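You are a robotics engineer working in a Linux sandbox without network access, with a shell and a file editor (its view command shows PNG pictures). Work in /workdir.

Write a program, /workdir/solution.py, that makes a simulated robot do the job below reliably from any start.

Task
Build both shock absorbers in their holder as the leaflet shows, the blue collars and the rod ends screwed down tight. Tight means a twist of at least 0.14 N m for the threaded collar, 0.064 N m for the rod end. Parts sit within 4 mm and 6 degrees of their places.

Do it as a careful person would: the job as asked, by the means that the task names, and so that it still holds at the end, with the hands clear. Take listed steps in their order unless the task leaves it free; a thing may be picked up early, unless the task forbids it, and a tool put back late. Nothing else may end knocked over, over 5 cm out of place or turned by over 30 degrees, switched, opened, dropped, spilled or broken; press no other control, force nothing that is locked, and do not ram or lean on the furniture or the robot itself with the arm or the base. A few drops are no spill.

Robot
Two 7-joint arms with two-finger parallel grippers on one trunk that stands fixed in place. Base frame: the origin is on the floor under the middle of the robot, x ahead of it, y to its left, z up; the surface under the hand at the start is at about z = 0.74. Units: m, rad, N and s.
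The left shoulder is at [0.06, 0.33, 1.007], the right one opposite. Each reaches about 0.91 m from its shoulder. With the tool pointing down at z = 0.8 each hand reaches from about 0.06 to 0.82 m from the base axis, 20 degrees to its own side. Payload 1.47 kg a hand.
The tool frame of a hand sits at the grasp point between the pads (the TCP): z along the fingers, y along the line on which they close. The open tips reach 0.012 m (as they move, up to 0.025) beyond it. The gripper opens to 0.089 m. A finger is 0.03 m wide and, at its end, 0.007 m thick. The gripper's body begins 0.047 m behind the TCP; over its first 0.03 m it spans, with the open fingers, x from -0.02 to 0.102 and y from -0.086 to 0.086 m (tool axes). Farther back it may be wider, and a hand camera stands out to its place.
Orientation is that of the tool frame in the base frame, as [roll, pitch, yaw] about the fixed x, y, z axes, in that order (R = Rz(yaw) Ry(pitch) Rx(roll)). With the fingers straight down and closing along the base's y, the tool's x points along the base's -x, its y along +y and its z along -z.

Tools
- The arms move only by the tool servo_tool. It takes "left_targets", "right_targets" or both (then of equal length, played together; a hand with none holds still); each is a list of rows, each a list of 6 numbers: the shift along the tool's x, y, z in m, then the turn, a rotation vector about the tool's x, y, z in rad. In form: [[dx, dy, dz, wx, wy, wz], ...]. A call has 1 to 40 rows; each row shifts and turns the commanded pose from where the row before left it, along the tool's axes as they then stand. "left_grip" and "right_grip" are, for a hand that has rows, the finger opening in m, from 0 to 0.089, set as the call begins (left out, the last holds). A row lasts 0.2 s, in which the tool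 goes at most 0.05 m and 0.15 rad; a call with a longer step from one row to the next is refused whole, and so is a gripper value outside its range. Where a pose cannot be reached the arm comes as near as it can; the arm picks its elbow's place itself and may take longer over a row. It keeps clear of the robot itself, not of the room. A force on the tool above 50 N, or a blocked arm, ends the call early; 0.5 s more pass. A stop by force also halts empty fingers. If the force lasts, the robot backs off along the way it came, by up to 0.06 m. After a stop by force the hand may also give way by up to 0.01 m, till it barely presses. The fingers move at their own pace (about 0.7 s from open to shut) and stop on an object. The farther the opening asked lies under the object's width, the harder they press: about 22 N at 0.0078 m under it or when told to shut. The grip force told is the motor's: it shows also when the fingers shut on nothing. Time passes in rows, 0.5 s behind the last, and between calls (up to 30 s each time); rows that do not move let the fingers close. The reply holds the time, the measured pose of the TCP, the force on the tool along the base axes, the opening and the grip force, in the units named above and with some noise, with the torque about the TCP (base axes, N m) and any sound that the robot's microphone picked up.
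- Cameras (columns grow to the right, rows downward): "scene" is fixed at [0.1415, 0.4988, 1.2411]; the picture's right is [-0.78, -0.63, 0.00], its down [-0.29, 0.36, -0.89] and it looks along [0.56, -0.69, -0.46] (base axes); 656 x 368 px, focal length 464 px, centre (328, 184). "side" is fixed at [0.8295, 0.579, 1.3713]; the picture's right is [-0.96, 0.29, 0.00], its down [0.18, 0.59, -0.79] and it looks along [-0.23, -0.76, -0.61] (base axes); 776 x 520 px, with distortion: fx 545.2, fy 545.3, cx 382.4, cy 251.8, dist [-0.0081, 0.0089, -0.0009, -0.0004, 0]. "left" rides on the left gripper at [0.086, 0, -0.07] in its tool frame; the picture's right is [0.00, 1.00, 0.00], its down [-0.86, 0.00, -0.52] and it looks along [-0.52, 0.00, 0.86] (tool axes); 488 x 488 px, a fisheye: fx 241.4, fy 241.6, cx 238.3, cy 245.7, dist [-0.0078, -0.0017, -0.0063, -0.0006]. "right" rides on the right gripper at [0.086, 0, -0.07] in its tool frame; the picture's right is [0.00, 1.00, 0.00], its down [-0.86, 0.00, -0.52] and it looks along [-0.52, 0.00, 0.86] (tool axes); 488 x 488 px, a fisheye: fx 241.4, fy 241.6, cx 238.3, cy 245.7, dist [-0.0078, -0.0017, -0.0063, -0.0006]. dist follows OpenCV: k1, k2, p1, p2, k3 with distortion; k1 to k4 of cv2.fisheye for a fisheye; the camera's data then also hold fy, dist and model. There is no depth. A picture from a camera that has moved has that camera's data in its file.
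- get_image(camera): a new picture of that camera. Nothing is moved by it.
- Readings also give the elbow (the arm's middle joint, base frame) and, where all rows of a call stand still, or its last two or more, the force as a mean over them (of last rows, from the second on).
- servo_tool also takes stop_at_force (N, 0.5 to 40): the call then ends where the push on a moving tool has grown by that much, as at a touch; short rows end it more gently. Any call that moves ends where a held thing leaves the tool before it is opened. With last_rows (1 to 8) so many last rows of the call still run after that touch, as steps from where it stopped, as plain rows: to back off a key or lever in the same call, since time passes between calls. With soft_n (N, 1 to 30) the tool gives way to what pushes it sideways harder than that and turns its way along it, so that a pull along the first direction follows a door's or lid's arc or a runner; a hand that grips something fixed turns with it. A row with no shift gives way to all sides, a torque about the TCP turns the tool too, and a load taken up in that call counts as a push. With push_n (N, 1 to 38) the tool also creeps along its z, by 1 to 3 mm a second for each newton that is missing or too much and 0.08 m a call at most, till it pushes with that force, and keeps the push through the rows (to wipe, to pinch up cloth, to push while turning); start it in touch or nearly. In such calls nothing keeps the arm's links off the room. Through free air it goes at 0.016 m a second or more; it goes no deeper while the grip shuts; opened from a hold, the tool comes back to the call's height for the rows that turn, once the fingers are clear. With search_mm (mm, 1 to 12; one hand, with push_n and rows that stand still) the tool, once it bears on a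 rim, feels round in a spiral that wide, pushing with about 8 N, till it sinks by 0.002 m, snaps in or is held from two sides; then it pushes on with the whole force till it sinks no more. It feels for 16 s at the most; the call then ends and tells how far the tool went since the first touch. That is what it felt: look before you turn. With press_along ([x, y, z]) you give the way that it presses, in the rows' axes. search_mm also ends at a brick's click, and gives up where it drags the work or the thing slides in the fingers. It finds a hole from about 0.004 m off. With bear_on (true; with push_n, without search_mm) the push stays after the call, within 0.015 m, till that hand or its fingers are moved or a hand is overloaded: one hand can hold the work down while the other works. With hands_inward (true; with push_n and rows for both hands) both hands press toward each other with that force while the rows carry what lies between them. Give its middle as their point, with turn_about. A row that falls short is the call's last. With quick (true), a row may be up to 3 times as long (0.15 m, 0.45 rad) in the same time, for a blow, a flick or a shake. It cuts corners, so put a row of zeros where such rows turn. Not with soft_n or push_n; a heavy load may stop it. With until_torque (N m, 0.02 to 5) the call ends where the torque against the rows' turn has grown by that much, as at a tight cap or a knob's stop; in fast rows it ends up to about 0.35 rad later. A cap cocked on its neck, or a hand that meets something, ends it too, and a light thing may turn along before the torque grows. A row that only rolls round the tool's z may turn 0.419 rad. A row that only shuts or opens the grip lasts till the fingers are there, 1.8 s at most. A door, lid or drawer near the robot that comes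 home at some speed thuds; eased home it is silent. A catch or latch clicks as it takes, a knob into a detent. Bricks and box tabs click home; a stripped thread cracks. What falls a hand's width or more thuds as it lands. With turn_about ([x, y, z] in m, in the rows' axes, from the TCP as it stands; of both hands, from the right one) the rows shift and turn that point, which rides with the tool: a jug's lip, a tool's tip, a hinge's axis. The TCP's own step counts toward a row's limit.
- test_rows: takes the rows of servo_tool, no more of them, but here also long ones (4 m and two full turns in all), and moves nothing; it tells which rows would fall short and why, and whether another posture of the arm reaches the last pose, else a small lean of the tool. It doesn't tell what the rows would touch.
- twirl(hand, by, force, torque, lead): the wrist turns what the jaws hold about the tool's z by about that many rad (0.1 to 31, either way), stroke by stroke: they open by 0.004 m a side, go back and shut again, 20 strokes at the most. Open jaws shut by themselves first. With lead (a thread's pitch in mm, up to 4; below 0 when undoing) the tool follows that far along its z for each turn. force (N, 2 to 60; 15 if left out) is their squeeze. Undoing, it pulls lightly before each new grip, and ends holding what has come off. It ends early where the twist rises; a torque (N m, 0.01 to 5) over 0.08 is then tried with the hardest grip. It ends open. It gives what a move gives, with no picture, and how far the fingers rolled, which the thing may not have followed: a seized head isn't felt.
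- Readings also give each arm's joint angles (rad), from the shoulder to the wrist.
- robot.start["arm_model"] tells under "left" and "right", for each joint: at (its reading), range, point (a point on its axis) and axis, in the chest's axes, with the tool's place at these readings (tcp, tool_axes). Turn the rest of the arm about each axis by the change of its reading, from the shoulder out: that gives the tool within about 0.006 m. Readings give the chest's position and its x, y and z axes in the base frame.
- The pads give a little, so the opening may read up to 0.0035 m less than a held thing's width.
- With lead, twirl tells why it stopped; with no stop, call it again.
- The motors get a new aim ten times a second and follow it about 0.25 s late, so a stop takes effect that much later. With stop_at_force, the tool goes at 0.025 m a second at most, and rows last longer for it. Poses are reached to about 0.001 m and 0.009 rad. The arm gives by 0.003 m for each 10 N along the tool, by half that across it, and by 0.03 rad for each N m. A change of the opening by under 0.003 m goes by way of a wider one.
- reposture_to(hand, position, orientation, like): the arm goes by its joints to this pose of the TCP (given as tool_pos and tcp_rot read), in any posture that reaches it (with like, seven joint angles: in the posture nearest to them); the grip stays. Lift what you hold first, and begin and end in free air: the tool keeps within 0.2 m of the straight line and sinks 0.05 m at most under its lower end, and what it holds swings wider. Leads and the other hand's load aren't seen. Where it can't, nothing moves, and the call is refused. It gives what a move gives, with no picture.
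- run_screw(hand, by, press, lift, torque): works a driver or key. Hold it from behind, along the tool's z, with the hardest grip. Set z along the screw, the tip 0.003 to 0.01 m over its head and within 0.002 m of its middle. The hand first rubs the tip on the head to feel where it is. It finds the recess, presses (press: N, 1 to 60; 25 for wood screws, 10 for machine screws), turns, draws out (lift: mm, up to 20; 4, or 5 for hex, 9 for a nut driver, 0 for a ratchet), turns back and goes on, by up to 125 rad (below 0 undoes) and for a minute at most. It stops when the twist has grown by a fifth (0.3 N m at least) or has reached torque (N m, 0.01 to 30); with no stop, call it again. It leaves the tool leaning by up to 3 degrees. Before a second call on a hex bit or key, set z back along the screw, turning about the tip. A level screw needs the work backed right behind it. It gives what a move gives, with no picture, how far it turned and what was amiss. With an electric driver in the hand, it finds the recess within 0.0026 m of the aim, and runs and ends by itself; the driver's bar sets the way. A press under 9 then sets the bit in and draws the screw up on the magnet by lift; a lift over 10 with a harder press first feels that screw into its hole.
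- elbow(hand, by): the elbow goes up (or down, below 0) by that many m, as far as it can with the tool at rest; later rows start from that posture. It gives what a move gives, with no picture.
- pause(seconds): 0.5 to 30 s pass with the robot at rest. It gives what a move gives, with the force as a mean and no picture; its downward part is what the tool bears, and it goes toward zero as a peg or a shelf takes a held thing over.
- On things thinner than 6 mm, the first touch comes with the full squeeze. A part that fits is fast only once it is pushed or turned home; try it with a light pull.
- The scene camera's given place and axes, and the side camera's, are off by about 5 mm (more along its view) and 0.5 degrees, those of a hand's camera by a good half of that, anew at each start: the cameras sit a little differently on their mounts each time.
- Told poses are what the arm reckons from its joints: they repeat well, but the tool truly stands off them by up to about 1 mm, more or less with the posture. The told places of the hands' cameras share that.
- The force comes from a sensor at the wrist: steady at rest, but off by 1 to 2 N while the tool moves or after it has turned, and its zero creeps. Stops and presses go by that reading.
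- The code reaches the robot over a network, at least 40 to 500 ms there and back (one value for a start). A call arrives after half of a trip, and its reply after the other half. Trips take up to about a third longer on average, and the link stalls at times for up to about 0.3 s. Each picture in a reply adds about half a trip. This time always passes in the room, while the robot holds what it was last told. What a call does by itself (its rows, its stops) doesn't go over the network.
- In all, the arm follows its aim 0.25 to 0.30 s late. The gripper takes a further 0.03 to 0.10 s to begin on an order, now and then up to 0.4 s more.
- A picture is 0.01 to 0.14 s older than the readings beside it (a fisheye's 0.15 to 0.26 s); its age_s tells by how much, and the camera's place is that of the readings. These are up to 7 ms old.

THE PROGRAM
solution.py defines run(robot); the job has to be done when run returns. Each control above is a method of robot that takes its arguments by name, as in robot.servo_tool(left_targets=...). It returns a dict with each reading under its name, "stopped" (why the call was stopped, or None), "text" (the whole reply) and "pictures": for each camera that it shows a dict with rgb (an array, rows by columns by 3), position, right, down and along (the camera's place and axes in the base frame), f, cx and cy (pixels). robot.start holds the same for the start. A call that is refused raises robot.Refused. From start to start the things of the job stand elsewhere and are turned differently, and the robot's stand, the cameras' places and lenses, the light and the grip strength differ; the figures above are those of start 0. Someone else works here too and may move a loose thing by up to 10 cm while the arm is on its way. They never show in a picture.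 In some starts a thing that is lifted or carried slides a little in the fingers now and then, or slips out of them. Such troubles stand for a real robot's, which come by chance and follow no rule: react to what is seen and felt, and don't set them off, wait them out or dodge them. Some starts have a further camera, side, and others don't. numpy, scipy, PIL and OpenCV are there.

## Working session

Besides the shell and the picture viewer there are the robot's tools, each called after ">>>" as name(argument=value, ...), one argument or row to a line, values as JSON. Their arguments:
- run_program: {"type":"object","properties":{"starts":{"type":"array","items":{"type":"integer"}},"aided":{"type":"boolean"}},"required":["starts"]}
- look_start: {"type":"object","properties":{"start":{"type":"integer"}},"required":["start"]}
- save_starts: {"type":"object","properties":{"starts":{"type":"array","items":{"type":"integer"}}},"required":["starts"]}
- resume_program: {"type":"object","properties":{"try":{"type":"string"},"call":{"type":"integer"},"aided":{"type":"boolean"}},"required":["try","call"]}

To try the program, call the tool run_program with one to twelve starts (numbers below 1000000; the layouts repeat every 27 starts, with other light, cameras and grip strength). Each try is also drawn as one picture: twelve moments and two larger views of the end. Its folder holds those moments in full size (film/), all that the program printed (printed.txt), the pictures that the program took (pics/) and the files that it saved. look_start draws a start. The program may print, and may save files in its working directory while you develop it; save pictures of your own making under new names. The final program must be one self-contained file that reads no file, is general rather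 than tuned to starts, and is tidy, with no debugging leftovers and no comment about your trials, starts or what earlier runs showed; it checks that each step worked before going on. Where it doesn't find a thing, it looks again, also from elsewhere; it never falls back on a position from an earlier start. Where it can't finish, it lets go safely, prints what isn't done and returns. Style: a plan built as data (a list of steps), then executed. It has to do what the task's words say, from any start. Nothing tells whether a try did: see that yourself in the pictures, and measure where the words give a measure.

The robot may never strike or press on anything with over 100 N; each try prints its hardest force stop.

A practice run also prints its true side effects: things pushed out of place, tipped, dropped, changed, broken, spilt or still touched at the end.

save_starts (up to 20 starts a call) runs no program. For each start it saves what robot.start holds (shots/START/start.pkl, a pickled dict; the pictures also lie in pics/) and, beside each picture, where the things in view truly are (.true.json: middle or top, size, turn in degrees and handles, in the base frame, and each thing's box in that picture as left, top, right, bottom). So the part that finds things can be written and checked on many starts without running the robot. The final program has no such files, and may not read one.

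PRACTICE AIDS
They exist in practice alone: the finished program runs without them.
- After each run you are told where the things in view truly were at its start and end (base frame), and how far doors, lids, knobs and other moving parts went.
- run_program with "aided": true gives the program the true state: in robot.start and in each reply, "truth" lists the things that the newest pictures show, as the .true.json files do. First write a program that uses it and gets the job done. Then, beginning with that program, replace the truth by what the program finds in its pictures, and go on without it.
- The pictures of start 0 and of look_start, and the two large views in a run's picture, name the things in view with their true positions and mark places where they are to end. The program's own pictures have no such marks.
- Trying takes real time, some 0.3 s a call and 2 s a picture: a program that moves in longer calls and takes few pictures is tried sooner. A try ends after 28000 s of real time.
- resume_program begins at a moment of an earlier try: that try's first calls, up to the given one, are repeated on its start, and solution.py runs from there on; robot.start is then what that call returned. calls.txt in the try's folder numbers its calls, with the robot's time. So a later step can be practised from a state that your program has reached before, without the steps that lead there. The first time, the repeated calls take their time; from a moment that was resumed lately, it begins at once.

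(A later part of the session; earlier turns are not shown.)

```bash
cd /workdir && cat src/f_bench.py src/g_job.py
```

```text
# ---------------------------------------------------------------- what stands where

KINDS = (BODY, SPRING, COLLAR, SPACER, BUMP, CUP, ROD_END)
ALL_ROUND = np.arange(-180, 180, 5) * DEG
WALL_Y, OTHER_KIT_Y = -0.44, 0.39
JAW_PLAY = 13 * MM
SURE = 0.5
GOOD_MERIT = 2.8


@dataclass(eq=False)
class Shock:
    """A socket of the holder, the parts in place there, the arm that came last and where it saw the rod."""
    foot: np.ndarray
    parts: list = field(default_factory=list)
    fitter: Arm = None
    rod: np.ndarray = None

    def at(self, height, yaw=0.0):
        return frame(self.foot + height * Z, turn(yaw * Z))


def posts_of(drums, pose):
    """Upright cylinders (x, y, top, radius) that cover the drums."""
    posts = []
    for drum in drums:
        place = pose @ drum.place
        slant = np.hypot(*place[:2, 2])
        heights = np.linspace(drum.foot, drum.top, 2 + int(slant * (drum.top - drum.foot) / 8))
        posts += [[*(point + slant * drum.radius * MM * Z), drum.radius * MM]
                  for point in apply(place, heights[:, None] * MM * Z)]
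    return posts


def footprint(posts, margin):
    """The cells of the table that lie under the posts or within a margin of them."""
    mask = np.zeros(CELLS.shape[:2], np.uint8)
    for *point, radius in posts:
        cv2.circle(mask, np.int32(np.rint((point - CELLS[0, 0])[1::-1] / CELL)), round((radius + margin) / CELL), 1, -1)
    return mask > 0


def grasp(kind, azimuth, lean):
    """The tool's pose on a part, with the lowest corners of the pads just past its axis."""
    ahead = min(15 * MM, 1.2 * MM / np.tan(lean + 1e-6) + 3 * MM * (kind.height > 0.05))
    axes = attitude(azimuth, lean)
    return frame(kind.grip_at * Z - ahead * level(azimuth) - axes @ [-0.015, 0, tip_reach(kind.width)], axes)


def cap_grasp(lean):
    """The tool's pose on the cap of a lying body, short of its rest."""
    axes = attitude(0.0, lean)
    corner = np.array([25, 0, -9.5 + 6 * np.sin(lean)]) * MM
    return inverse(lying(0, 0)) @ frame(corner - axes @ [0.015, 0, tip_reach(2 * CAP.radius * MM)], axes)


def end_over_end(kind):
    return frame(kind.height * Z, turn(np.pi * X))


def side_grasps(kind):
    """The grasps on a part that lies on its side, leaning so far that it can be stood up."""
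    grasps = []
    for lean in np.array([53, 60]) * DEG:
        axes = attitude(np.pi, lean)
        under_axis = min(kind.width / 2 - 1.5 * MM, 0.027 * np.cos(lean)) / np.cos(lean)
        along = max(kind.grip_at, min(MM + (0.03 - under_axis) * np.sin(lean), kind.height - 8 * MM))
        grasps.append(frame(along * Z - axes @ [0.015 - under_axis, 0, tip_reach(kind.width)], axes))
    return grasps + [end_over_end(kind) @ one for one in grasps if kind not in (CUP, ROD_END)]


def working_grasps(thing):
    """The grasps in which a part can go on from the table to its shock."""
    kind = thing.kind
    if kind is BODY:
        return [cap_grasp(lean * DEG) for lean in (0, 8, 16, 30)]
    if kind is ROD_END:
        return [grasp(kind, azimuth * DEG, 0.0) for azimuth in (90, -90) if thing.upright]
    return [grasp(kind, azimuth, 40 * DEG) for azimuth in ALL_ROUND] if thing.upright else side_grasps(kind)


def carrying_grasps(thing):
    """The grasps in which a part can be moved about on the table."""
    if not thing.upright:
        return side_grasps(thing.kind)
    grasps = [grasp(thing.kind, azimuth, lean * DEG) for lean in (0, 20, 40, 52) for azimuth in ALL_ROUND]
    if thing.kind is ROD_END:
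        grasps += [shifted(one, 0.019 * Z) for one in grasps[:len(ALL_ROUND)]]
    return grasps


def jaw_opening(kind):
    return max(2 * drum.radius * MM for drum in kind.drums) + JAW_PLAY


class Bench:
    """The work place: the holder, the loose parts and whatever else the hands must keep off."""

    def __init__(self, holder, leaflet, leaflet_half=LEAFLET_HALF):
        self.holder, self.leaflet, self.leaflet_half = holder, leaflet, leaflet_half
        self.shocks = {hand: Shock(np.r_[apply(holder, side * SOCKET_OFFSET * Y)[:2], TABLE])
                       for hand, side in zip(HANDS, (1, -1))}
        self.things = []
        self.clutter = []
        self.x, self.y, _ = np.moveaxis(apply(inverse(holder), CELLS), 2, 0)

    def loose(self, kind):
        return [thing for thing in self.things if thing.kind is kind]

    def off_leaflet(self, margin):
        """The cells that lie before the leaflet, or beside it by more than a margin."""
        x, y, _ = np.moveaxis(apply(inverse(self.leaflet), CELLS), 2, 0)
        return (x < 0) | (np.abs(y) > self.leaflet_half + margin)

    def ground(self, point):
        """The place under a point, on the table or on the holder's plate."""
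        on_plate = (np.abs(apply(inverse(self.holder), point)) < PLATE / 2)[:2].all()
        return np.array([*point[:2], TABLE + PLATE[2] * on_plate])

    def posts(self, without=(), finished=False):
        """Cylinders that cover everything on the table, now or with both shocks finished."""
        posts = list(self.clutter)
        for thing in self.things:
            posts += posts_of(thing.kind.drums, thing.pose) if thing not in without else []
        for shock in self.shocks.values():
            posts += posts_of([SOCKET], shock.at(0))
            for kind in KINDS if finished else shock.parts:
                posts += posts_of(kind.drums, shock.at(kind.seat))
        return np.array(posts)

    def posts_around(self, shock):
        posts = self.posts()
        return posts[apart(posts.T, shock.foot) > MM]

    def find(self, views, layers, kind, count, anywhere):
        """Notes the best parts of a kind that the views show where nothing else is known to be."""
        zone = (self.y > WALL_Y) & (np.abs(self.x) < 0.35) & ~footprint(self.posts(), 3 * MM)
        zone &= self.off_leaflet(0.01) & (anywhere | (self.y < OTHER_KIT_Y))
        found = [identify(views, kind, spot) if anywhere else locate(views, kind, kind.lies[0], spot)
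                 for spot in map(self.ground, likely_spots(layers[kind.tone] * zone, kind, 3 * count))]
        for _ in range(count):
            best = max(found, key=lambda thing: thing.score, default=None)
            if best is None or best.score < SURE:
                return
            self.things.append(replace(best, strayed=anywhere))
            found = [thing for thing in found if apart(thing.middle, best.middle) > kind.width]

    def note_clutter(self, layers):
        """Notes the bodies' rests, and all that stands out from the table and is not a part."""
        odd = np.max([layer for tone, layer in layers.items() if tone != "plate"], 0) > 0.6
        odd &= (np.abs(self.x) > PLATE[0] / 2 + 0.01) | (np.abs(self.y) > PLATE[1] / 2 + 0.01)
        odd &= (self.y > WALL_Y + 0.02) & self.off_leaflet(0.04)
        blobs, _ = ndimage.label(ndimage.binary_opening(odd, iterations=2))
        odd = (blobs > 0) & ~np.isin(blobs, blobs[footprint(self.posts(), 0)])
        self.clutter = [[*(cell + 0.02 * Z), 4 * MM] for cell in CELLS[::3, ::3][odd[::3, ::3]]]
        for body in self.loose(BODY):
            self.clutter += [[*apply(body.pose, MM * np.array([2, across, along])), 7 * MM]
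                             for across in (-13, 13) for along in range(36, 85, 11)]

    def room(self, arm, joints, opening, posts):
        """The least gap between an arm with its hand and the posts, the leaflet or the wall."""
        pose, points, axes = arm.chain.forward(joints)
        spine = [points[3] - ELBOW_BULGE * axes[3], points[4] - WRIST_BULGE * axes[5],
                 points[5] + WRIST_BULGE * axes[5], points[6], apply(pose, -0.2 * Z)]
        links = np.linspace(spine[:-1], spine[1:], 5).reshape(-1, 3)
        gaps = []
        for balls, radius in ((apply(pose, hand_points(round(opening / MM))), 0.0), (links, LINK_RADIUS)):
            off_wall = apply(inverse(self.holder), balls)[:, 1] - WALL_Y - 0.006
            local = apply(inverse(self.leaflet), balls)
            off_leaflet = np.maximum(local @ np.cross(LEAFLET_SLOPE, Y), np.abs(local[:, 1]) - self.leaflet_half - MM)
            near = posts[cdist(posts[:, :2], balls[::-9, :2]).min(1) < posts[:, 3] + 0.05 + 2 * radius]
            low = balls[balls[:, 2] < near[:, 2].max(initial=0) + radius + 0.03]
            off_posts = np.maximum(cdist(low[:, :2], near[:, :2]) - near[:, 3], low[:, 2:] - near[:, 2])
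            gaps.append(min(off_posts.min(initial=1), off_wall.min(), off_leaflet.min()) - radius)
        return min(gaps)

    def merit(self, arm, pose, opening, posts):
        """How well an arm can come down to a pose and work there; 0 if it can't."""
        low = arm.chain.posture(pose)
        high = None if low is None else arm.chain.posture(at_least(pose, 0.185))
        room = 0 if high is None else min(self.room(arm, low, opening, posts), self.room(arm, high, opening, posts[:0]))
        if room < 1.5 * MM or arm.side * pose[1, 3] < -0.25:
            return 0.0
        return 2 * min(room / 0.012, 1) ** 0.5 + min(low[5], high[5], 0.6) + 0.5 * min(high[3], 1.4)

    def best_pose(self, arms, poses, opening, posts):
        """The arm and the pose with the most merit, or None. Of many poses, every third is tried first."""
        best = [0.0]
        for some in (poses[::3], poses[1::3] + poses[2::3]) if len(poses) > 9 else [poses]:
            options = [(self.merit(arm, pose, opening, posts), arm, pose) for arm in arms for pose in some]
            best = max([best, *options], key=first)
            if best[0] > GOOD_MERIT:
                break
        return best[1:] or None

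    def best_grip(self, arms, thing, grasps=working_grasps, finished=False, without=()):
        return self.best_pose(arms, [thing.pose @ one for one in grasps(thing)], jaw_opening(thing.kind),
                              self.posts([thing, *without], finished))

    def crowds_holder(self, thing):
        """Whether a part stands where the hands have to work on the shocks."""
        reach = {SPRING: 0.13, ROD_END: 0.06}.get(thing.kind, 0.0)
        return any(apart(thing.middle, shock.foot) < reach for shock in self.shocks.values())

    def free_spots(self, kind, near):
        """Open places for a part on the table before the holder, the roomy and near ones first."""
        spots = apply(self.holder, list(product(np.arange(-0.26, -0.07, 0.02), np.arange(-0.28, 0.29, 0.02), [0])))
        spots[:, 2] = TABLE
        posts = np.vstack([self.posts(), *[[*body.pose[:3, 3], kind.height] for body in self.loose(BODY)]])
        room = (cdist(spots[:, :2], posts[:, :2]) - posts[:, 3] - 0.3 * (posts[:, 2] - TABLE)).min(1)
        order = np.argsort(0.03 * apart(spots.T, near) - np.minimum(room, 0.045 + 0.5 * kind.height))
        return spots[order][room[order] > 0.022]


# ---------------------------------------------------------------- getting about and looking

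SURVEY = [(-0.17, 0.22, 0.18, -70, 20), (0.0, 0.25, 0.18, 40, 25), (0.10, 0.22, 0.19, 0, 28),
          (0.05, 0.08, 0.16, -30, 25), (-0.03, 0.04, 0.13, -110, 20), (-0.08, 0.03, 0.13, 50, 15),
          (-0.15, 0.06, 0.16, -80, 38)]
FIRST_LOOKS = [(0.52, 0.15), (0.60, 0.05), (0.60, 0.28)]


class Worker:
    """Moves the hands about the bench, keeps track of the parts and picks them up."""

    def __init__(self, robot):
        link = Link(robot)
        self.arms = [Arm(link, hand) for hand in HANDS]
        self.bench = None
        self.stock_known = False

    def other(self, arm):
        return self.arms[arm is self.arms[0]]

    def route(self, arm, joints, goal, width):
        """The least heights from which and to which an arm can swing on its way to the goal, or None."""
        chain, bench = arm.chain, self.bench
        hang = arm.held.kind.grip_at + 5 * MM if arm.held else 0.0
        posts = np.vstack([bench.posts(), [0, 0, TABLE, 2]]) + [0, 0, hang + 0.012, 0.012]
        heights = hang + np.array([0.06, 0.09, 0.12, 0.15, 0.19, 0.23, 0.28])
        rises = {height: chain.track(joints, [at_least(chain.forward(joints)[0], height)]) for height in heights}
        ends = {height: chain.posture(at_least(goal, height)) for height in heights}
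        gap = min(0.0, bench.room(arm, joints, width, posts[:0]) - 4 * MM)
        for up, down in sorted(product(heights, heights), key=np.linalg.norm):
            descent = ends[down] is not None and rises[up] and chain.track(ends[down], [goal])
            if (descent and all(bench.room(arm, one[-1], width, posts[:0]) > gap for one in (rises[up], descent))
                    and all(bench.room(arm, one, width, posts) > gap for one in chain.sweep(rises[up][-1], ends[down]))):
                return up, down
        return None

    def travel(self, arm, goal, opening=None):
        """Goes up, swings across and comes down to the goal; if need be, by way of a high place."""
        width = max(arm.opening, opening or 0)
        for stop in (goal, frame([0.47, 0.2 * arm.side, 1.06], attitude(0.0, 0.0)), goal):
            heights = self.route(arm, arm.joints, stop, width)
            if heights:
                arm.rise(heights[0])
                arm.swing(at_least(stop, heights[1]))
            if heights and stop is goal:
                if opening is not None or arm.aim[2, 3] > goal[2, 3] + 2 * MM:
                    arm.move(goal, grip=opening)
                return
        raise Trouble(f"the {arm.hand} hand has no clear way")

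    def park(self, arm):
        if not arm.parked:
            self.travel(arm, arm.parking)

    def visit(self, arm, goal, opening=None):
        self.park(self.other(arm))
        self.travel(arm, goal, opening)

    def tour(self, arm):
        """Takes views in which a hand overlooks its half of the bench and sees the holder from all sides."""
        posts, views = self.bench.posts(finished=self.stock_known), []
        for x, y, height, azimuth, lean in SURVEY:
            for rise in (0.0, 0.04, 0.08):
                pose = self.bench.holder @ frame([x, y * arm.side, height + rise],
                                                 attitude(azimuth * arm.side * DEG, lean * DEG))
                joints = arm.chain.posture(pose)
                if joints is not None and self.bench.room(arm, joints, arm.opening, posts) > 0.015:
                    self.visit(arm, pose, 0.0 if arm.opening > 0.01 and not arm.held else None)
                    views.append(arm.look())
                    break
        return views

    def find_holder(self):
        for arm in self.arms:
            arm.rise(0.26)
            arm.swing(arm.parking)
            arm.grip(0.0)
        for (x, y), arm in product(FIRST_LOOKS, self.arms[::-1]):
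            arm.swing(frame([x, y * arm.side, 1.01], attitude(0.0, 25 * DEG)))
            holder = find_holder(arm.look())
            if holder is not None:
                return holder
            arm.swing(arm.parking)
        raise Trouble("the holder was not found")

    def survey(self):
        """Finds the holder, the leaflet, the parts and the clutter, and calibrates the hand cameras.

        Until the leaflet is found, it is taken to be nearer and wider than it is.
        """
        holder = self.find_holder()
        self.bench = Bench(holder, holder @ frame(0.135 * X), LEAFLET_HALF + 0.1)
        seen = {arm: self.tour(arm) for arm in self.arms[::-1]}
        views = sum(seen.values(), [])
        holder = calibrate(seen, holder)
        self.bench = Bench(holder, find_leaflet(views, holder))
        layers = top_view(views, 0.01)
        for kind in KINDS:
            self.bench.find(views, layers, kind, 2, anywhere=False)
        self.bench.note_clutter(layers)
        self.stock_known = True

    def missing(self):
        """The kinds of which a part is neither on the table, nor in a hand, nor built in."""
        known = [thing.kind for thing in self.bench.things + [arm.held for arm in self.arms if arm.held]]
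        known += [kind for shock in self.bench.shocks.values() for kind in shock.parts]
        return [kind for kind in KINDS if known.count(kind) < 2]

    def search(self):
        """Looks for missing parts with the hand that worked last, then with the other one."""
        views = []
        for arm in sorted(self.arms, key=lambda arm: arm.parked):
            if self.missing():
                views += self.tour(arm)
                layers = top_view(views, 0.01)
                for kind in self.missing():
                    self.bench.find(views, layers, kind, 1, anywhere=True)

    def sight(self, arm, thing):
        """Looks at a part anew. Returns whether it is where it was thought to be."""
        kind, before, view = thing.kind, thing.pose, arm.look()
        round_from_above = thing.upright and kind is not ROD_END
        if round_from_above:
            share, pose = fit(view, drums_outline(kind.face), before, freedom([4 * MM * X, 4 * MM * Y]))
            if share > 0.6:
                thing.pose = pose
                return apart(pose[:3, 3], before[:3, 3]) < 5 * MM
        seen = locate([view], kind, thing.lie, self.bench.ground((before @ inverse(thing.lie))[:3, 3]))
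        unmoved = apart(seen.middle, thing.middle) < 5 * MM
        toppled = not thing.upright and kind is not BODY
        if seen.score < 0.85 * SURE or toppled and not unmoved:
            self.bench.things.remove(thing)
            raise Trouble(f"the {kind.name} is no longer where it was")
        if toppled:
            return True
        spin = rotvec(seen.pose[:3, :3] @ before[:3, :3].T)[2]
        spin = spin if kind is BODY else 0.0 if round_from_above else wrapped(spin, np.pi) / 2
        thing.pose = shifted(swung(before, thing.middle, spin * Z), seen.middle - thing.middle)
        return unmoved and abs(spin) < 20 * DEG

    def pick(self, thing, arms, grasps):
        """Picks a part up from the table, after a close look. Returns the arm that holds it."""
        kind = thing.kind
        for _ in range(4):
            choice = self.bench.best_grip(arms, thing, grasps)
            if choice is None:
                raise Trouble(f"there is no room to grip the {kind.name}")
            arm, pose = choice
            hold = inverse(thing.pose) @ pose
            top = max(post[2] for post in posts_of(kind.drums, thing.pose))
            tips = apply(pose, hand_points(round(jaw_opening(kind) / MM)))[:, 2].min()
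            self.visit(arm, shifted(pose, (top - tips + 0.022) * Z), jaw_opening(kind))
            if self.sight(arm, thing):
                break
        else:
            raise Trouble(f"the {kind.name} does not keep still")
        pose = thing.pose @ hold
        arm.move(shifted(pose, (top - tips + 0.008) * Z))
        arm.glide(pose, stride=4 * MM, stop_at_force=4)
        if arm.pose[2, 3] > pose[2, 3] + 5.5 * MM:
            raise Trouble(f"the fingers met something beside the {kind.name}")
        arm.grip(0.0)
        if not kind.width - (7 if kind is ROD_END else 3.5) * MM < arm.opening < jaw_opening(kind) - JAW_PLAY + 3 * MM:
            arm.grip(jaw_opening(kind))
            raise Trouble(f"the fingers missed the {kind.name}")
        self.bench.things.remove(thing)
        arm.held = replace(thing, pose=inverse(arm.pose) @ thing.pose)
        arm.held.pose[1, 3] = 0.0
        if kind is not BODY and hold[2, 2] > 0:
            arm.held.pose = arm.held.pose @ end_over_end(kind)
        return arm

    def set_down(self, arm):
        """Stands the held part on a free spot from which it can go on to either shock."""
        bench, kind, hold = self.bench, arm.held.kind, inverse(arm.held.pose)
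        fitters = self.fitters(kind, *bench.shocks.values())
        for spot in bench.free_spots(kind, arm.pose[:3, 3])[:60]:
            if bench.crowds_holder(Thing(kind, frame(spot))):
                continue
            poses = [frame(spot, turn(yaw * Z)) @ hold for yaw in ALL_ROUND]
            choice = bench.best_pose([arm], poses, jaw_opening(kind), bench.posts())
            thing = choice and Thing(kind, choice[1] @ arm.held.pose)
            if thing and bench.best_grip(fitters, thing, finished=True):
                self.visit(arm, shifted(choice[1], 0.02 * Z))
                arm.feel(-0.026 * Z, 3, stride=2 * MM)
                arm.release()
                bench.things.append(thing)
                return thing
        raise Trouble(f"there is no free spot for the {kind.name}")

    def fitters(self, kind, *shocks):
        """The arms that reach all these shocks with a part."""
        hold = working_grasps(Thing(kind, UPRIGHT))[0]

        def reaches(arm, shock):
            poses = [shock.at(kind.seat, yaw) @ hold for yaw in ALL_ROUND[::3]]
            return any(all(arm.chain.posture(one) is not None for one in (pose, at_least(pose, 0.22))) for pose in poses)
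        return [arm for arm in self.arms if all(reaches(arm, shock) for shock in shocks)]

    def movable(self, thing):
        return thing.kind is not BODY and self.bench.best_grip(self.arms, thing, carrying_grasps)

    def move_into_the_open(self, thing):
        return self.set_down(self.pick(thing, self.arms, carrying_grasps))

    def nearest(self, kind, shock):
        """The loose part of a kind that lies farthest to the shock's side."""
        self.search()
        if not self.bench.loose(kind):
            raise Trouble(f"no {kind.name} was found")
        return max(self.bench.loose(kind), key=lambda thing: thing.middle @ (shock.foot - self.bench.holder[:3, 3]))

    def free_up(self, thing, arms):
        """Moves a part, or those that shut it in, until it can be gripped for its shock. Returns the part."""
        bench = self.bench
        for _ in range(4):
            if bench.best_grip(arms, thing):
                break
            around = sorted((one for one in bench.things if apart(one.middle, thing.pose[:3, 3]) < 0.13),
                            key=lambda one: apart(one.middle, thing.pose[:3, 3]))
            movable = [one for one in around if self.movable(one)]
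            helpful = [one for one in movable if one is thing or bench.best_grip(arms, thing, without=[one])]
            for one in (helpful + movable)[:1]:
                moved = self.move_into_the_open(one)
                thing = moved if one is thing else thing
        return thing

    def fetch(self, kind, shock, arms):
        """Picks up the part that lies on a shock's side. Returns the arm that holds it."""
        return self.pick(self.free_up(self.nearest(kind, shock), arms), arms, working_grasps)

    def awkward(self, thing):
        """Whether a part crowds the holder or would be shut in by the shocks, and can be moved now."""
        bench = self.bench
        behind = bench.holder[0, 3] - 0.05 < thing.middle[0] and apart(thing.middle, bench.holder[:3, 3]) < 0.25
        shut_in = behind and not bench.best_grip(self.fitters(thing.kind, *bench.shocks.values()), thing, finished=True)
        return (shut_in or bench.crowds_holder(thing)) and self.movable(thing)

    def make_room(self):
        self.search()
        for thing in 2 * self.bench.things:
            if thing.kind is not BODY and thing in self.bench.things and self.awkward(thing):
                self.move_into_the_open(thing)

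    def recover(self):
        """Lifts the hands clear after a mishap and puts a held part back on the table."""
        for arm in self.arms:
            if arm.pose[2, 3] < TABLE + 0.19:
                arm.glide(at_least(arm.aim, 0.2), stride=0.01)
        for arm in self.arms:
            if arm.held and arm.held.kind is not BODY:
                self.set_down(arm)

    def clear_hands(self):
        """Lowers whatever is still held until it rests, lets go and takes the hands away."""
        for arm in self.arms:
            if arm.held:
                arm.feel((TABLE - arm.pose[2, 3]) * Z, 4, stride=4 * MM)
                arm.release()
        for arm in self.arms if self.bench else ():
            self.park(arm)
```

```bash
cd /workdir && cat src/h_build.py
```

```text
# ---------------------------------------------------------------- building

TUBE_GRASPS = {"left": grasp(BODY, 3 * DEG, 40 * DEG), "right": grasp(BODY, -30 * DEG, 40 * DEG)}
COLLAR_PITCH, COLLAR_TRAVEL, COLLAR_TWIST = 1.5 * MM, 4.3 * MM, 0.14
ROD_END_PITCH, ROD_END_TRAVEL, ROD_END_TWIST = 1.0 * MM, 6.0 * MM, 0.064


class Builder(Worker):
    """The steps of the leaflet."""

    def measure_hold(self, arm, view):
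        """Corrects how the part is thought to sit in the fingers. Returns whether it was seen well."""
        kind, guess, across = arm.held.kind, view.tool @ arm.held.pose, view.tool[:3, 1]
        along = guess[:3, 2]
        ahead = np.cross(across, along)
        shifts, turns = [0.6 * MM * across, 2 * MM * ahead], []
        if kind in (BODY, SPRING):
            turns.append(3 * DEG * across)
        if kind is BODY:
            shifts.append(1.5 * MM * along)
            turns += [1.5 * DEG * ahead, (13 if arm.held.strayed else 0.3) * DEG * along]
        pads = (inverse(arm.held.pose) @ [0, 0, 0.02, 1])[2] * along
        share, seen = fit(view, drums_outline(kind.face), guess, freedom(shifts, turns, about=pads))
        if share > 0.45:
            arm.held.pose = inverse(view.tool) @ seen
        return share > 0.45

    def hand_over(self, giver, take):
        """Passes a body to the other hand, which takes it in the given grasp."""
        taker = self.other(giver)
        for _ in range(3):
            give = inverse(giver.held.pose)
            down, across = unit(take[:3, 2] + give[:3, 2]), unit(take[:3, 2] - give[:3, 2]) * giver.side
            meeting = frame([self.bench.holder[0, 3] - 0.17, 0.04, TABLE + 0.18],
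                            turn(20 * DEG * Y) @ np.array([np.cross(down, across), across, -down]))
            self.visit(giver, meeting @ give)
            self.measure_hold(giver, giver.look())
            if angle_between(meeting, giver.load) < 7 * DEG:
                break
        self.travel(taker, giver.load @ take @ frame(-0.08 * Z), 0.05)
        taker.move(giver.load @ take @ frame(-0.03 * Z))
        giver.check_hold()
        share, seen = fit(taker.look(), drums_outline(BODY.face), giver.load,
                          freedom(2 * MM * giver.load[:3, :2].T, DEG * giver.load[:3, :2].T))
        body = seen if share > 0.4 else giver.load
        taker.move(body @ take @ frame(-0.026 * Z))
        taker.glide(body @ take, stride=5 * MM, stop_at_force=5)
        taker.grip(0.0)
        taken = BODY.width - 2.5 * MM < taker.opening < (2 * CAP.radius + 2) * MM
        keeper, leaver = (taker, giver) if taken else (giver, taker)
        keeper.held = replace(giver.held, pose=inverse(keeper.pose) @ body)
        leaver.held = None
        leaver.grip(0.05)
        leaver.move(leaver.aim @ frame(-0.08 * Z))
        self.park(leaver)
        if not taken:
            raise Trouble("the other hand missed the body")

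    def stand_body(self, hand):
        """Stands a body in a socket, its eye in the slot.

        The nut shows how it is turned only to a sixth of a turn, so one that did not go in is taken anew, turned by that.
        """
        shock, yaw = self.bench.shocks[hand], heading(self.bench.holder[:3, 0])
        helper = self.arms[HANDS.index(hand)]
        arm = self.other(helper)
        if arm.held:
            roll = 60 * DEG * arm.side if arm.held.strayed else 0.0
            arm.held = replace(arm.held, pose=arm.held.pose @ frame(rotation=turn(roll * Z)), strayed=True)
            self.hand_over(arm, cap_grasp(0.0))
        if not helper.held:
            self.fetch(BODY, shock, [helper])
        self.hand_over(helper, TUBE_GRASPS[arm.hand])
        self.visit(arm, shock.at(0.045, yaw) @ inverse(arm.held.pose))
        for _ in range(2):
            self.measure_hold(arm, arm.look())
            arm.move(shock.at(0.03, yaw) @ inverse(arm.held.pose), stride=5 * MM)
            for _ in islice(arm.nudges(shock.foot, 1.7 * MM), 7):
                touched = arm.feel(-0.032 * Z, 5, stride=2 * MM)
                if touched and arm.load[2, 3] < TABLE + BODY.seat + 7 * MM:
                    arm.feel(-0.008 * Z, 10, stride=MM)
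                if touched and arm.load[2, 3] < TABLE + BODY.seat + 2.5 * MM:
                    return self.leave_in_place(arm, shock)
            arm.move(shifted(arm.aim, 0.025 * Z), stride=5 * MM)
        raise Trouble("the body did not go into its socket")

    def leave_in_place(self, arm, shock):
        shock.parts.append(arm.held.kind)
        arm.release()
        arm.rise(0.18)

    def line_up(self, arm, shock, tool_pose):
        """Sees the rod's tip and the held part in one picture, and brings the part over the tip."""
        kind = arm.held.kind
        axes = (tool_pose @ arm.held.pose)[:3, :3]
        behind = -(kind.width / 2 + 0.01) * level(heading(tool_pose[:3, 0]))
        self.visit(arm, frame(shock.foot + behind + 0.153 * Z, axes) @ inverse(arm.held.pose))
        view = arm.look()
        if not self.measure_hold(arm, view):
            raise Trouble(f"the {kind.name} sits badly in the fingers")
        share, body = fit(view, drums_outline([ROD_TIP]), shock.at(BODY.seat), freedom([1.5 * MM * X, 1.5 * MM * Y]))
        shock.fitter, shock.rod = arm, np.r_[body[:2, 3], TABLE] if share > 0.6 else shock.foot
        arm.move(*[frame(shock.rod + height * Z, axes) @ inverse(arm.held.pose) for height in (0.153, 0.145)])

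    def lower(self, arm, height, stride):
        """Lowers the held part till it touches, or its foot is at a height. Returns the height that it got to."""
        arm.feel((TABLE + height - arm.load[2, 3]) * Z, 3, stride)
        return arm.load[2, 3] - TABLE

    def centre_on_nut(self, arm, shock):
        """Lowers a ring round the rod and sees it and the nut side by side. Returns where the tube's axis is."""
        self.lower(arm, arm.held.kind.entry + 9 * MM, 5 * MM)
        view = arm.look()
        self.measure_hold(arm, view)
        guess = frame(shock.rod + BODY.seat * Z, self.bench.holder[:3, :3])
        share, body = fit(view, drums_outline([NUT_FACE]), guess, freedom([MM * X, MM * Y], [5 * DEG * Z]))
        return body[:3, 3] if share > 0.6 else shock.rod

    def slide_on(self, kind, hand):
        """Takes a part over the rod and down to its seat."""
        shock = self.bench.shocks[hand]
        arm = self.fetch(kind, shock, self.fitters(kind, shock))
        poses = [shock.at(kind.seat, yaw) @ inverse(arm.held.pose) for yaw in ALL_ROUND]
        choice = self.bench.best_pose([arm], poses, jaw_opening(kind), self.bench.posts_around(shock))
        if choice is None:
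            raise Trouble(f"there is no room to fit the {kind.name}")
        self.line_up(arm, shock, choice[1])
        for axis in arm.nudges(self.centre_on_nut(arm, shock) if kind.entry < 0.13 else shock.rod, 1.05 * MM):
            if self.lower(arm, kind.entry - 9 * MM, 1.3 * MM) < kind.entry - 7 * MM:
                break
        else:
            raise Trouble(f"the {kind.name} did not go on")
        for nudge in MM * SEARCH_PATTERN[1:]:
            if self.lower(arm, kind.seat - 6 * MM, 2.5 * MM) < kind.seat + 3 * MM:
                return self.leave_in_place(arm, shock)
            arm.move(shifted(arm.aim, np.r_[(axis + nudge - arm.load[:3, 3])[:2], 2 * MM]))
        raise Trouble(f"the {kind.name} did not go down")

    def stroke_poses(self, shock):
        """The arm that can turn farthest round a collar, and its azimuths at the start and the end."""
        posts = self.bench.posts_around(shock)
        poses = [shock.at(COLLAR.seat) @ grasp(COLLAR, azimuth, 40 * DEG) for azimuth in ALL_ROUND]
        arcs = []
        for arm in self.arms:
            free = [self.bench.merit(arm, pose, jaw_opening(COLLAR), posts) > 1.9 for pose in poses]
            arcs += [(arm, *ALL_ROUND[run][[-1, 0]]) for run in ndimage.find_objects(ndimage.label(free)[0])]
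        arcs = [arc for arc in arcs if arc[1] - arc[2] > 20 * DEG]
        if not arcs:
            raise Trouble("there is no room to turn the collar")
        return max(arcs, key=lambda arc: arc[1] - arc[2])

    def tighten_collar(self, hand):
        """Turns the collar down stroke by stroke, until it stands against more than the twist asked for."""
        shock = self.bench.shocks[hand]
        arm, start, end = self.stroke_poses(shock)
        seat, sunk, snug, opening = shock.at(COLLAR.seat), 0.0, False, COLLAR.width + 7 * MM

        def pose(angle):
            depth = min(sunk + COLLAR_PITCH * angle / (2 * np.pi), COLLAR_TRAVEL - 0.7 * MM)
            return shifted(seat, -depth * Z) @ grasp(COLLAR, start - angle, 40 * DEG)

        def arc(begin, finish, step):
            return [pose(angle) for angle in np.linspace(begin, finish, int(abs(finish - begin) / step) + 2)[1:]]

        def twist():
            return arm.torque(shock.foot)[2]

        self.visit(arm, at_least(pose(0), 0.18), opening)
        arm.move(shifted(pose(0), 0.015 * Z))
        arm.glide(pose(0), stride=3 * MM, stop_at_force=5)
        for _ in range(int(6 * np.pi / (start - end)) + 14):
            free = arm.force
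            arm.grip(COLLAR.width - 1.5 * MM)
            across = arm.aim[:3, 1]
            seat = shifted(seat, np.clip((arm.force - free) @ across, -3, 3) * 0.3 * MM * across)
            hardest = relaxed = twist()
            if snug:
                for angle in np.arange(4, 25, 2.5) * DEG:
                    arm.glide(pose(angle), rest=2, grip=0.0)
                    hardest = max(hardest, twist())
                    if hardest - relaxed > 1.5 * COLLAR_TWIST:
                        break
            stopped = not snug and arm.glide(*arc(0, start - end, 0.1), grip=0.0, until_torque=1.2 * COLLAR_TWIST)
            span = arm.opening
            arm.grip(opening)
            if not -2 * MM < span - COLLAR.width < 3 * MM:
                raise Trouble("the fingers missed the collar")
            if hardest - (relaxed + twist()) / 2 > 1.25 * COLLAR_TWIST:
                arm.rise(0.18)
                return
            turned = wrapped(start - heading(arm.aim[:3, 0]))
            sunk, snug = sunk + COLLAR_PITCH * turned / (2 * np.pi), stopped and turned < 45 * DEG
            arm.move(*arc(turned, 0, 0.135))
        raise Trouble("the collar did not get tight")

    def holds_fast(self, arm):
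        """Whether the held rod end resists being swayed to and fro."""
        middle, torques = arm.aim, []
        for side in (1, -1):
            arm.glide(middle @ frame(2 * MM * side * Y), stride=MM, rest=3)
            torques.append(arm.torque(middle[:3, 3]))
        arm.glide(middle)
        return abs((torques[0] - torques[1]) @ middle[:3, 0]) > 0.08

    def start_rod_end(self, hand):
        """Sets a rod end on the rod and turns it until the thread has caught."""
        shock = self.bench.shocks[hand]
        arm = self.fetch(ROD_END, shock, self.fitters(ROD_END, shock))
        ahead = heading(shock.foot - arm.chain.shoulder)
        self.line_up(arm, shock, frame(shock.foot, attitude(ahead + 100 * DEG, 0.0)))
        for axis in arm.nudges(shock.rod, 1.2 * MM):
            if self.lower(arm, 0.132, 0.8 * MM) > 0.134:
                helix = [shifted(swung(arm.aim, axis, -angle * Z), -ROD_END_PITCH * angle / (2 * np.pi) * Z)
                         for angle in np.linspace(0, 220 * DEG, 29)]
                arm.move(*helix[1:])
                if self.holds_fast(arm):
                    shock.parts.append(ROD_END)
                    return arm.release()
                arm.move(*helix[::-1])
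        raise Trouble("the rod end's thread did not catch")

    def tighten_rod_end(self, hand):
        """Twirls the rod end down turn by turn, until the twist is well over what is asked for."""
        shock = self.bench.shocks[hand]
        if ROD_END not in shock.parts:
            self.start_rod_end(hand)
        arm, rises, tight = shock.fitter, 0, False
        place = shock.rod + (ROD_END.seat - ROD_END_TRAVEL / 2) * Z + grasp(ROD_END, 0.0, 0.0)[:3, 3]
        for turns in range(1, 11):
            arm.move(frame(place, attitude(heading(arm.aim[:3, 0]), 0.0)), stride=5 * MM)
            rises = rises + 1 if arm.twirl(2 * np.pi, ROD_END_PITCH, 1.5 * ROD_END_TWIST) else 0
            tight = rises >= (1 if turns * ROD_END_PITCH > 0.8 * ROD_END_TRAVEL else 2)
            if tight:
                break
        else:
            arm.grip(0.0)
            if arm.opening < ROD_END.width / 2:
                shock.parts.remove(ROD_END)
        arm.grip(jaw_opening(ROD_END))
        arm.rise(0.21)
        if not tight:
            raise Trouble("the rod end did not get tight")


# ---------------------------------------------------------------- the plan

@dataclass
class Step:
    title: str
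    action: callable
    arguments: tuple = ()
    attempts: int = 6


def make_plan():
    plan = [Step("look over the bench", Builder.survey, attempts=3), Step("make room", Builder.make_room)]
    plan += [Step(f"stand the {side} body", Builder.stand_body, (side,), attempts=8) for side in HANDS[::-1]]
    for side in HANDS:
        plan += [Step(f"fit the {side} collar", Builder.slide_on, (COLLAR, side)),
                 Step(f"tighten the {side} collar", Builder.tighten_collar, (side,), attempts=3)]
    plan += [Step(f"fit the {side} {kind.name}", Builder.slide_on, (kind, side))
             for kind in (SPACER, BUMP, SPRING, CUP) for side in HANDS]
    for side in HANDS:
        plan += [Step(f"start the {side} rod end", Builder.start_rod_end, (side,)),
                 Step(f"tighten the {side} rod end", Builder.tighten_rod_end, (side,), attempts=3)]
    return plan + [Step("take the hands away", Builder.clear_hands)]


def carry_out(builder, step):
    """Tries a step until it works. Returns whether it did."""
    for _ in range(step.attempts):
        try:
            step.action(builder, *step.arguments)
            return True
        except Trouble as trouble:
            print(f"{step.title}: {trouble}")
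        try:
            builder.recover()
        except Trouble as trouble:
            print(f"recovering: {trouble}")
    return False


def run(robot):
    builder = Builder(robot)
    plan = make_plan()
    for index, step in enumerate(plan):
        if not carry_out(builder, step):
            carry_out(builder, plan[-1])
            print(f"Not done: {step.title}, and the {len(plan) - index - 1} steps after it.")
            return
    print("Both shock absorbers are built.")
```

```bash
cd /workdir && cat dev/full.py mk lg st mockall dev/ed.py; cat dev/tools.py; cat tmp/steps.py tmp/odd.py
```

```text
# ---- development wrapper: logs, truth comparison, resume
import builtins,traceback
RESUME=None
_IDS={**{k.name:k for k in KINDS},**{f'{k.name}{i}':l for k in KINDS for i,l in enumerate(k.lies)}}
class _P(pickle.Pickler):
    def persistent_id(s,o):
        if isinstance(o,Link): return 'link'
        if isinstance(o,type) and globals().get(o.__name__) is o and o is not Rotation: return 'class:'+o.__name__
        for k,v in _IDS.items():
            if v is o: return k
class _U(pickle.Unpickler):
    def persistent_load(s,k): return s.link if k=='link' else globals()[k[6:]] if k.startswith('class:') else _IDS[k]
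def _true(kind,pose):
    mid=apply(pose,kind.height/2*Z); T=[t for t in REC.seen if t['name']==kind.name]
    if not T: return 'no truth'
    t=min(T,key=lambda t:np.linalg.norm(t['centre']-mid))
    return f"err{((mid-t['centre'])/MM).round(1).tolist()} true yaw{t['yaw']} tilt{t['tilt']}"
def _wrap(cls,name,after):
    if not hasattr(cls,name): return
    f=getattr(cls,name)
    def g(s,*a,**k):
        r=f(s,*a,**k); after(s,r,*a); return r
    setattr(cls,name,g)
def _look(s,r): REC.seen=REC.last.get('truth',[])
_wrap(Arm,'look',_look)
_wrap(Worker,'sight',lambda s,r,arm,t,*a:REC.note('sight',t.kind.name,r,fmt(t.pose),_true(t.kind,t.pose)))
_wrap(Builder,'measure_hold',lambda s,r,arm,*a:REC.note('hold',arm.held.kind.name,fmt(arm.load),_true(arm.held.kind,arm.load)))
_wrap(Builder,'line_up',lambda s,r,arm,shock,*a:REC.note('axis off',((shock.rod-shock.foot)[:2]/MM).round(1)))
_wrap(Worker,'survey',lambda s,r:[REC.note('holder',fmt(s.bench.holder),'leaflet',fmt(inverse(s.bench.holder)@s.bench.leaflet))]+[REC.note(t.kind.name,fmt(t.pose),round(t.score,2)) for t in s.bench.things])
_fit=fit
def fit(*a,**k):
    sh,p=_fit(*a,**k); REC.note(f'fit {sh:.2f} moved',((p-a[2])[:3,3]/MM).round(1),(rotvec(p[:3,:3]@a[2][:3,:3].T)/DEG).round(1)); return sh,p
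_identify=identify
def identify(*a,**k):
    t=_identify(*a,**k); REC.note(f'identify {t.kind.name} {t.score:.2f}'); return t
def print(*a,**k):
    if 'file' not in k: REC.note('PRINT',*a)
    builtins.print(*a,**k)
_carry=carry_out
def carry_out(builder,step):
    REC.note('=====',step.title,f'(after call {REC.n})')
    try: _P(open(f'state{REC.n}.pkl','wb')).dump((step.title,{k:v for k,v in vars(builder).items()}))
    except Exception as e: REC.note('no state',repr(e))
    return _carry(builder,step)
_run=run
def run(robot):
    global REC,Builder,make_plan
    if RESUME:
        src,n=RESUME; st=pickle.load(open(f'/workdir/runs/{src}/calls.pkl','rb'))[2]
        REC=Rec(robot,{**st,**{k:v for k,v in robot.start.items() if k!='pictures'}}); REC.n=n; REC.seen=[]
        b=Builder(REC); u=_U(open(f'/workdir/runs/{src}/state{n}.pkl','rb')); u.link=b.arms[0].link
        title,state=u.load()
        for new,old in zip(b.arms,state['arms']): vars(old).update({**vars(new),**vars(old)})
        vars(b).update(state); plan=make_plan(); plan=plan[[s.title for s in plan].index(title):]
        make_plan=lambda:plan[:STEPS]; Builder=lambda r:b
    else: REC=Rec(robot); REC.seen=[]
    try: _run(REC)
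    except Exception: REC.note(traceback.format_exc()); builtins.print(traceback.format_exc()[-400:])
STEPS=99
#!/bin/bash
cd /workdir; cat src/*.py dev/hook.py dev/common.py "$@" > solution.py
#!/bin/bash
# lg run from to : compact log lines by line number; lg run : notes only
cd /workdir; F=runs/$1/calls.log
f() { sed -e 's/stopped=stopped in/STOP/; s/; the commanded pose.*//; s/ (\(left\|right\) hand)//; s/hardest press.*//; s/hardest force.*//; s/servo //; s/get_image camera=/PIC /; s/stop_at_force/saf/; s/ t[0-9.]* / /' | if [ -z "$T" ]; then sed -e 's/ T\[[^]]*\]//'; else cat; fi | cut -c1-${W:-190}; }
if [ -z "$2" ]; then grep -n '^#' $F | grep -E "${G:-====|PRINT|Error}" | f; else sed -n "$2,$3p" $F | f; fi
#!/bin/bash
# st RUN "step title" [regex]: lines of one step
cd /workdir; n=$(grep -n "$2 (after" runs/$1/calls.log | cut -d: -f1); W=${W:-160} ./lg $1 $((n+1)) $((n+900)) | sed '/=====/,$d' | grep -E "${3:-saf|^#}" | grep -v REFUSED | sed 's/stops so.*//; s/: the force on the tool changed.*//; s/ z\[0.0, 0.0, 1.0\] yaw0.0//'
#!/bin/bash
cd /workdir; a=${1:-0}; b=${2:-26}; ./py dev/mock.py $(seq $a 2 $b) > tmp/m1.txt 2>&1 & ./py dev/mock.py $(seq $((a+1)) 2 $b) > tmp/m2.txt 2>&1; wait; cat tmp/m1.txt tmp/m2.txt | uniq
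import glob,re
def sub(old,new,count=1):
    hits=[f for f in sorted(glob.glob('/workdir/src/*.py')) if old in open(f).read()]
    assert len(hits)==1,(len(hits),old[:80])
    s=open(hits[0]).read(); assert count==0 or s.count(old)==count,(s.count(old),old[:80])
    open(hits[0],'w').write(s.replace(old,new))
def redef(name,new):
    """replace function/method `name` (with its decorators) by text"""
    pat=re.compile(r'^((?: *@.*\n)*)( *)def '+name+r'\(.*\n(?:(?:\2 +.*|)\n)*',re.M)
    hits=[(f,m) for f in sorted(glob.glob('/workdir/src/*.py')) for m in pat.finditer(open(f).read())]
    assert len(hits)==1,(len(hits),name)
    f,m=hits[0]; s=open(f).read(); tail=m.group(0)[len(m.group(0).rstrip('\n')):]
    open(f,'w').write(s[:m.start()]+(new.strip('\n')+tail if new.strip() else '')+s[m.end():])
import sys,pickle,glob,importlib.util
sys.path.insert(0,'/workdir/dev')
from cam import sheet
import numpy as np,cv2
def lib():
    import types
    m=types.ModuleType('sol'); sys.modules['sol']=m
    src=''.join(open(f).read() for f in sorted(glob.glob('/workdir/src/*.py')))
    open('/workdir/tmp/sol.py','w').write(src)
    exec(compile(src,'/workdir/tmp/sol.py','exec'),m.__dict__); return m
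def calls(run):
    out=[]; f=open(glob.glob(f'/workdir/runs/{run}*/calls.pkl')[0] if '_' not in run else f'/workdir/runs/{run}/calls.pkl','rb')
    while True:
        try: out.append(pickle.load(f))
        except Exception: return out
def fmt(pose): return str((pose[:3,3]*1000).round(1).tolist())+' z'+str(pose[:3,2].round(3).tolist())+f' yaw{np.degrees(np.arctan2(pose[1,0],pose[0,0])):.1f}'
def overlay(S,view,outline,pose,size=400,gain=1.3,pad=12,reach=1.5,text=''):
    pts,n,e,w=S.find_edges(view,outline,pose,reach); uv=view.project(pts)
    if len(uv)==0: uv=view.project(pose[None,:3,3]); e=uv; w=[0]; pad=40
    c=(uv.min(0)+uv.max(0))/2; k=size/((uv.max(0)-uv.min(0)).max()+2*pad)
    M=np.array([[k,0,size/2-k*c[0]],[0,k,size/2-k*c[1]]])
    im=cv2.warpAffine(np.uint8(255*np.clip(view.rgb/255,0,1)**(1/gain)),M,(size,size),flags=cv2.INTER_CUBIC)
    for a,b,ww in zip(uv,e,w):
        cv2.circle(im,np.int32((M@[*a,1]).round()),1,(0,255,0) if ww>0.25 and np.linalg.norm(a-b)<1 else (255,0,255),-1)
    cv2.putText(im,text,(2,12),0,0.45,(255,255,0))
    return im
class FakeArm:
    def __init__(s,S,st,h):
        s.hand=h; s.mount=np.zeros(6); s.balance=150/np.percentile(st["pictures"][h]["rgb"],85,axis=(0,1))
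        s.lens=S.inverse(S.frame(st[h+'_tool_pos'],S.Rotation.from_euler('xyz',st[h+'_tcp_rot']).as_matrix()))@S.camera_pose(st['pictures'][h])
def load(S,run,cal=14):
    """views (with .hand .truth .n), arms, holder"""
    C=calls(run); st=C[0][2]; arms={h:FakeArm(S,st,h) for h in S.HANDS}; rd=dict(st); V=[]
    for i,(n,k,r) in enumerate(C):
        if n=='get_image' and k['camera'] in arms:
            h=k['camera']; a=arms[h]; v=S.View(r['pictures'][h],a.lens,a.mount,a.balance,rd[h+'_gripper_width']); v.hand=h; v.truth=r.get('truth',[]); v.n=i; V.append(v)
        rd.update(r)
    return V,arms
def survey(S,run,n=15):
    V,arms=load(S,run); W=V[:n]; h=S.calibrate({a:[v for v in W if v.hand==k] for k,a in arms.items()},S.find_holder(V[0]))
    for v in V[n:]: v.remount(arms[v.hand].mount); v.rebalance(arms[v.hand].balance)
    return V,arms,h
def numbers(run): return [0]+[int(l.split()[0]) for l in open(f'/workdir/runs/{run}/calls.log') if l[0].isdigit() and 'REFUSED' not in l]
def calib(S,run):
    """(arms dict with mount/balance/lens, bench) from the first state after the survey"""
    import re
    fs=sorted(glob.glob(f'/workdir/runs/{run}/state*.pkl'),key=lambda f:int(re.findall(r'\d+',f)[-1])); return state(S,fs[min(1,len(fs)-1)])
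def state(S,f):
    ids={**{k.name:k for k in S.KINDS},**{f'{k.name}{i}':l for k in S.KINDS for i,l in enumerate(k.lies)}}
    class U(pickle.Unpickler):
        def persistent_load(s,k): return None if k=='link' else getattr(S,k[6:]) if k.startswith('class:') else ids[k]
    return U(open(f,'rb')).load()[1]
def pics(S,run,want=None):
    """calibrated views by logged call number"""
    C=calls(run); N=numbers(run); arms={a.hand:a for a in calib(S,run)['arms']}; rd={}; V={}
    for n,(name,k,r) in zip(N,C):
        if name=='get_image' and (want is None or n in want):
            h=k['camera']; a=arms[h]; v=V[n]=S.View(r['pictures'][h],a.lens,a.mount,a.balance,rd[h+'_gripper_width']); v.hand=h; v.truth=r.get('truth',[]); v.n=n; v.w=rd[h+'_gripper_width']; v.args=(r['pictures'][h],a.lens,a.mount,a.balance,v.w)
        rd.update(r)
    return V
import sys,re,glob
for f in sorted(sum([glob.glob(f'runs/{a}*/calls.log') for a in sys.argv[1:]],[])):
    out=[]; 
    for l in open(f):
        m=re.match(r'# ===== (.*) \(after call (\d+)',l)
        if m: w=m[1].split(); out.append([w[0][0]+(w[2][0].upper() if len(w)>3 else '')+w[-1][:3],int(m[2]),0,''])
        if 'as much as was asked' in l: out[-1][2]+=1
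        if 'PRINT' in l and 'Both' not in l: out[-1][3]+='!'
    print(f.split('/')[1].replace('start',''),*[f'{a}{n}:{t}{e}' for a,n,t,e in out[1:]])
from tools import *
import re,collections
for run in sys.argv[1:]:
    C=calls(run); seen=collections.OrderedDict()
    for i,(n,k,r) in enumerate(C):
        for l in r.get('text','').split('\n'):
            if not re.match(r'(left|right|chest|clock)',l) and l.strip(): seen.setdefault(re.sub(r'[-\d.]+','#',l)[:150],[]).append(i)
    for l,v in seen.items(): print(run,len(v),v[:5],l)
```

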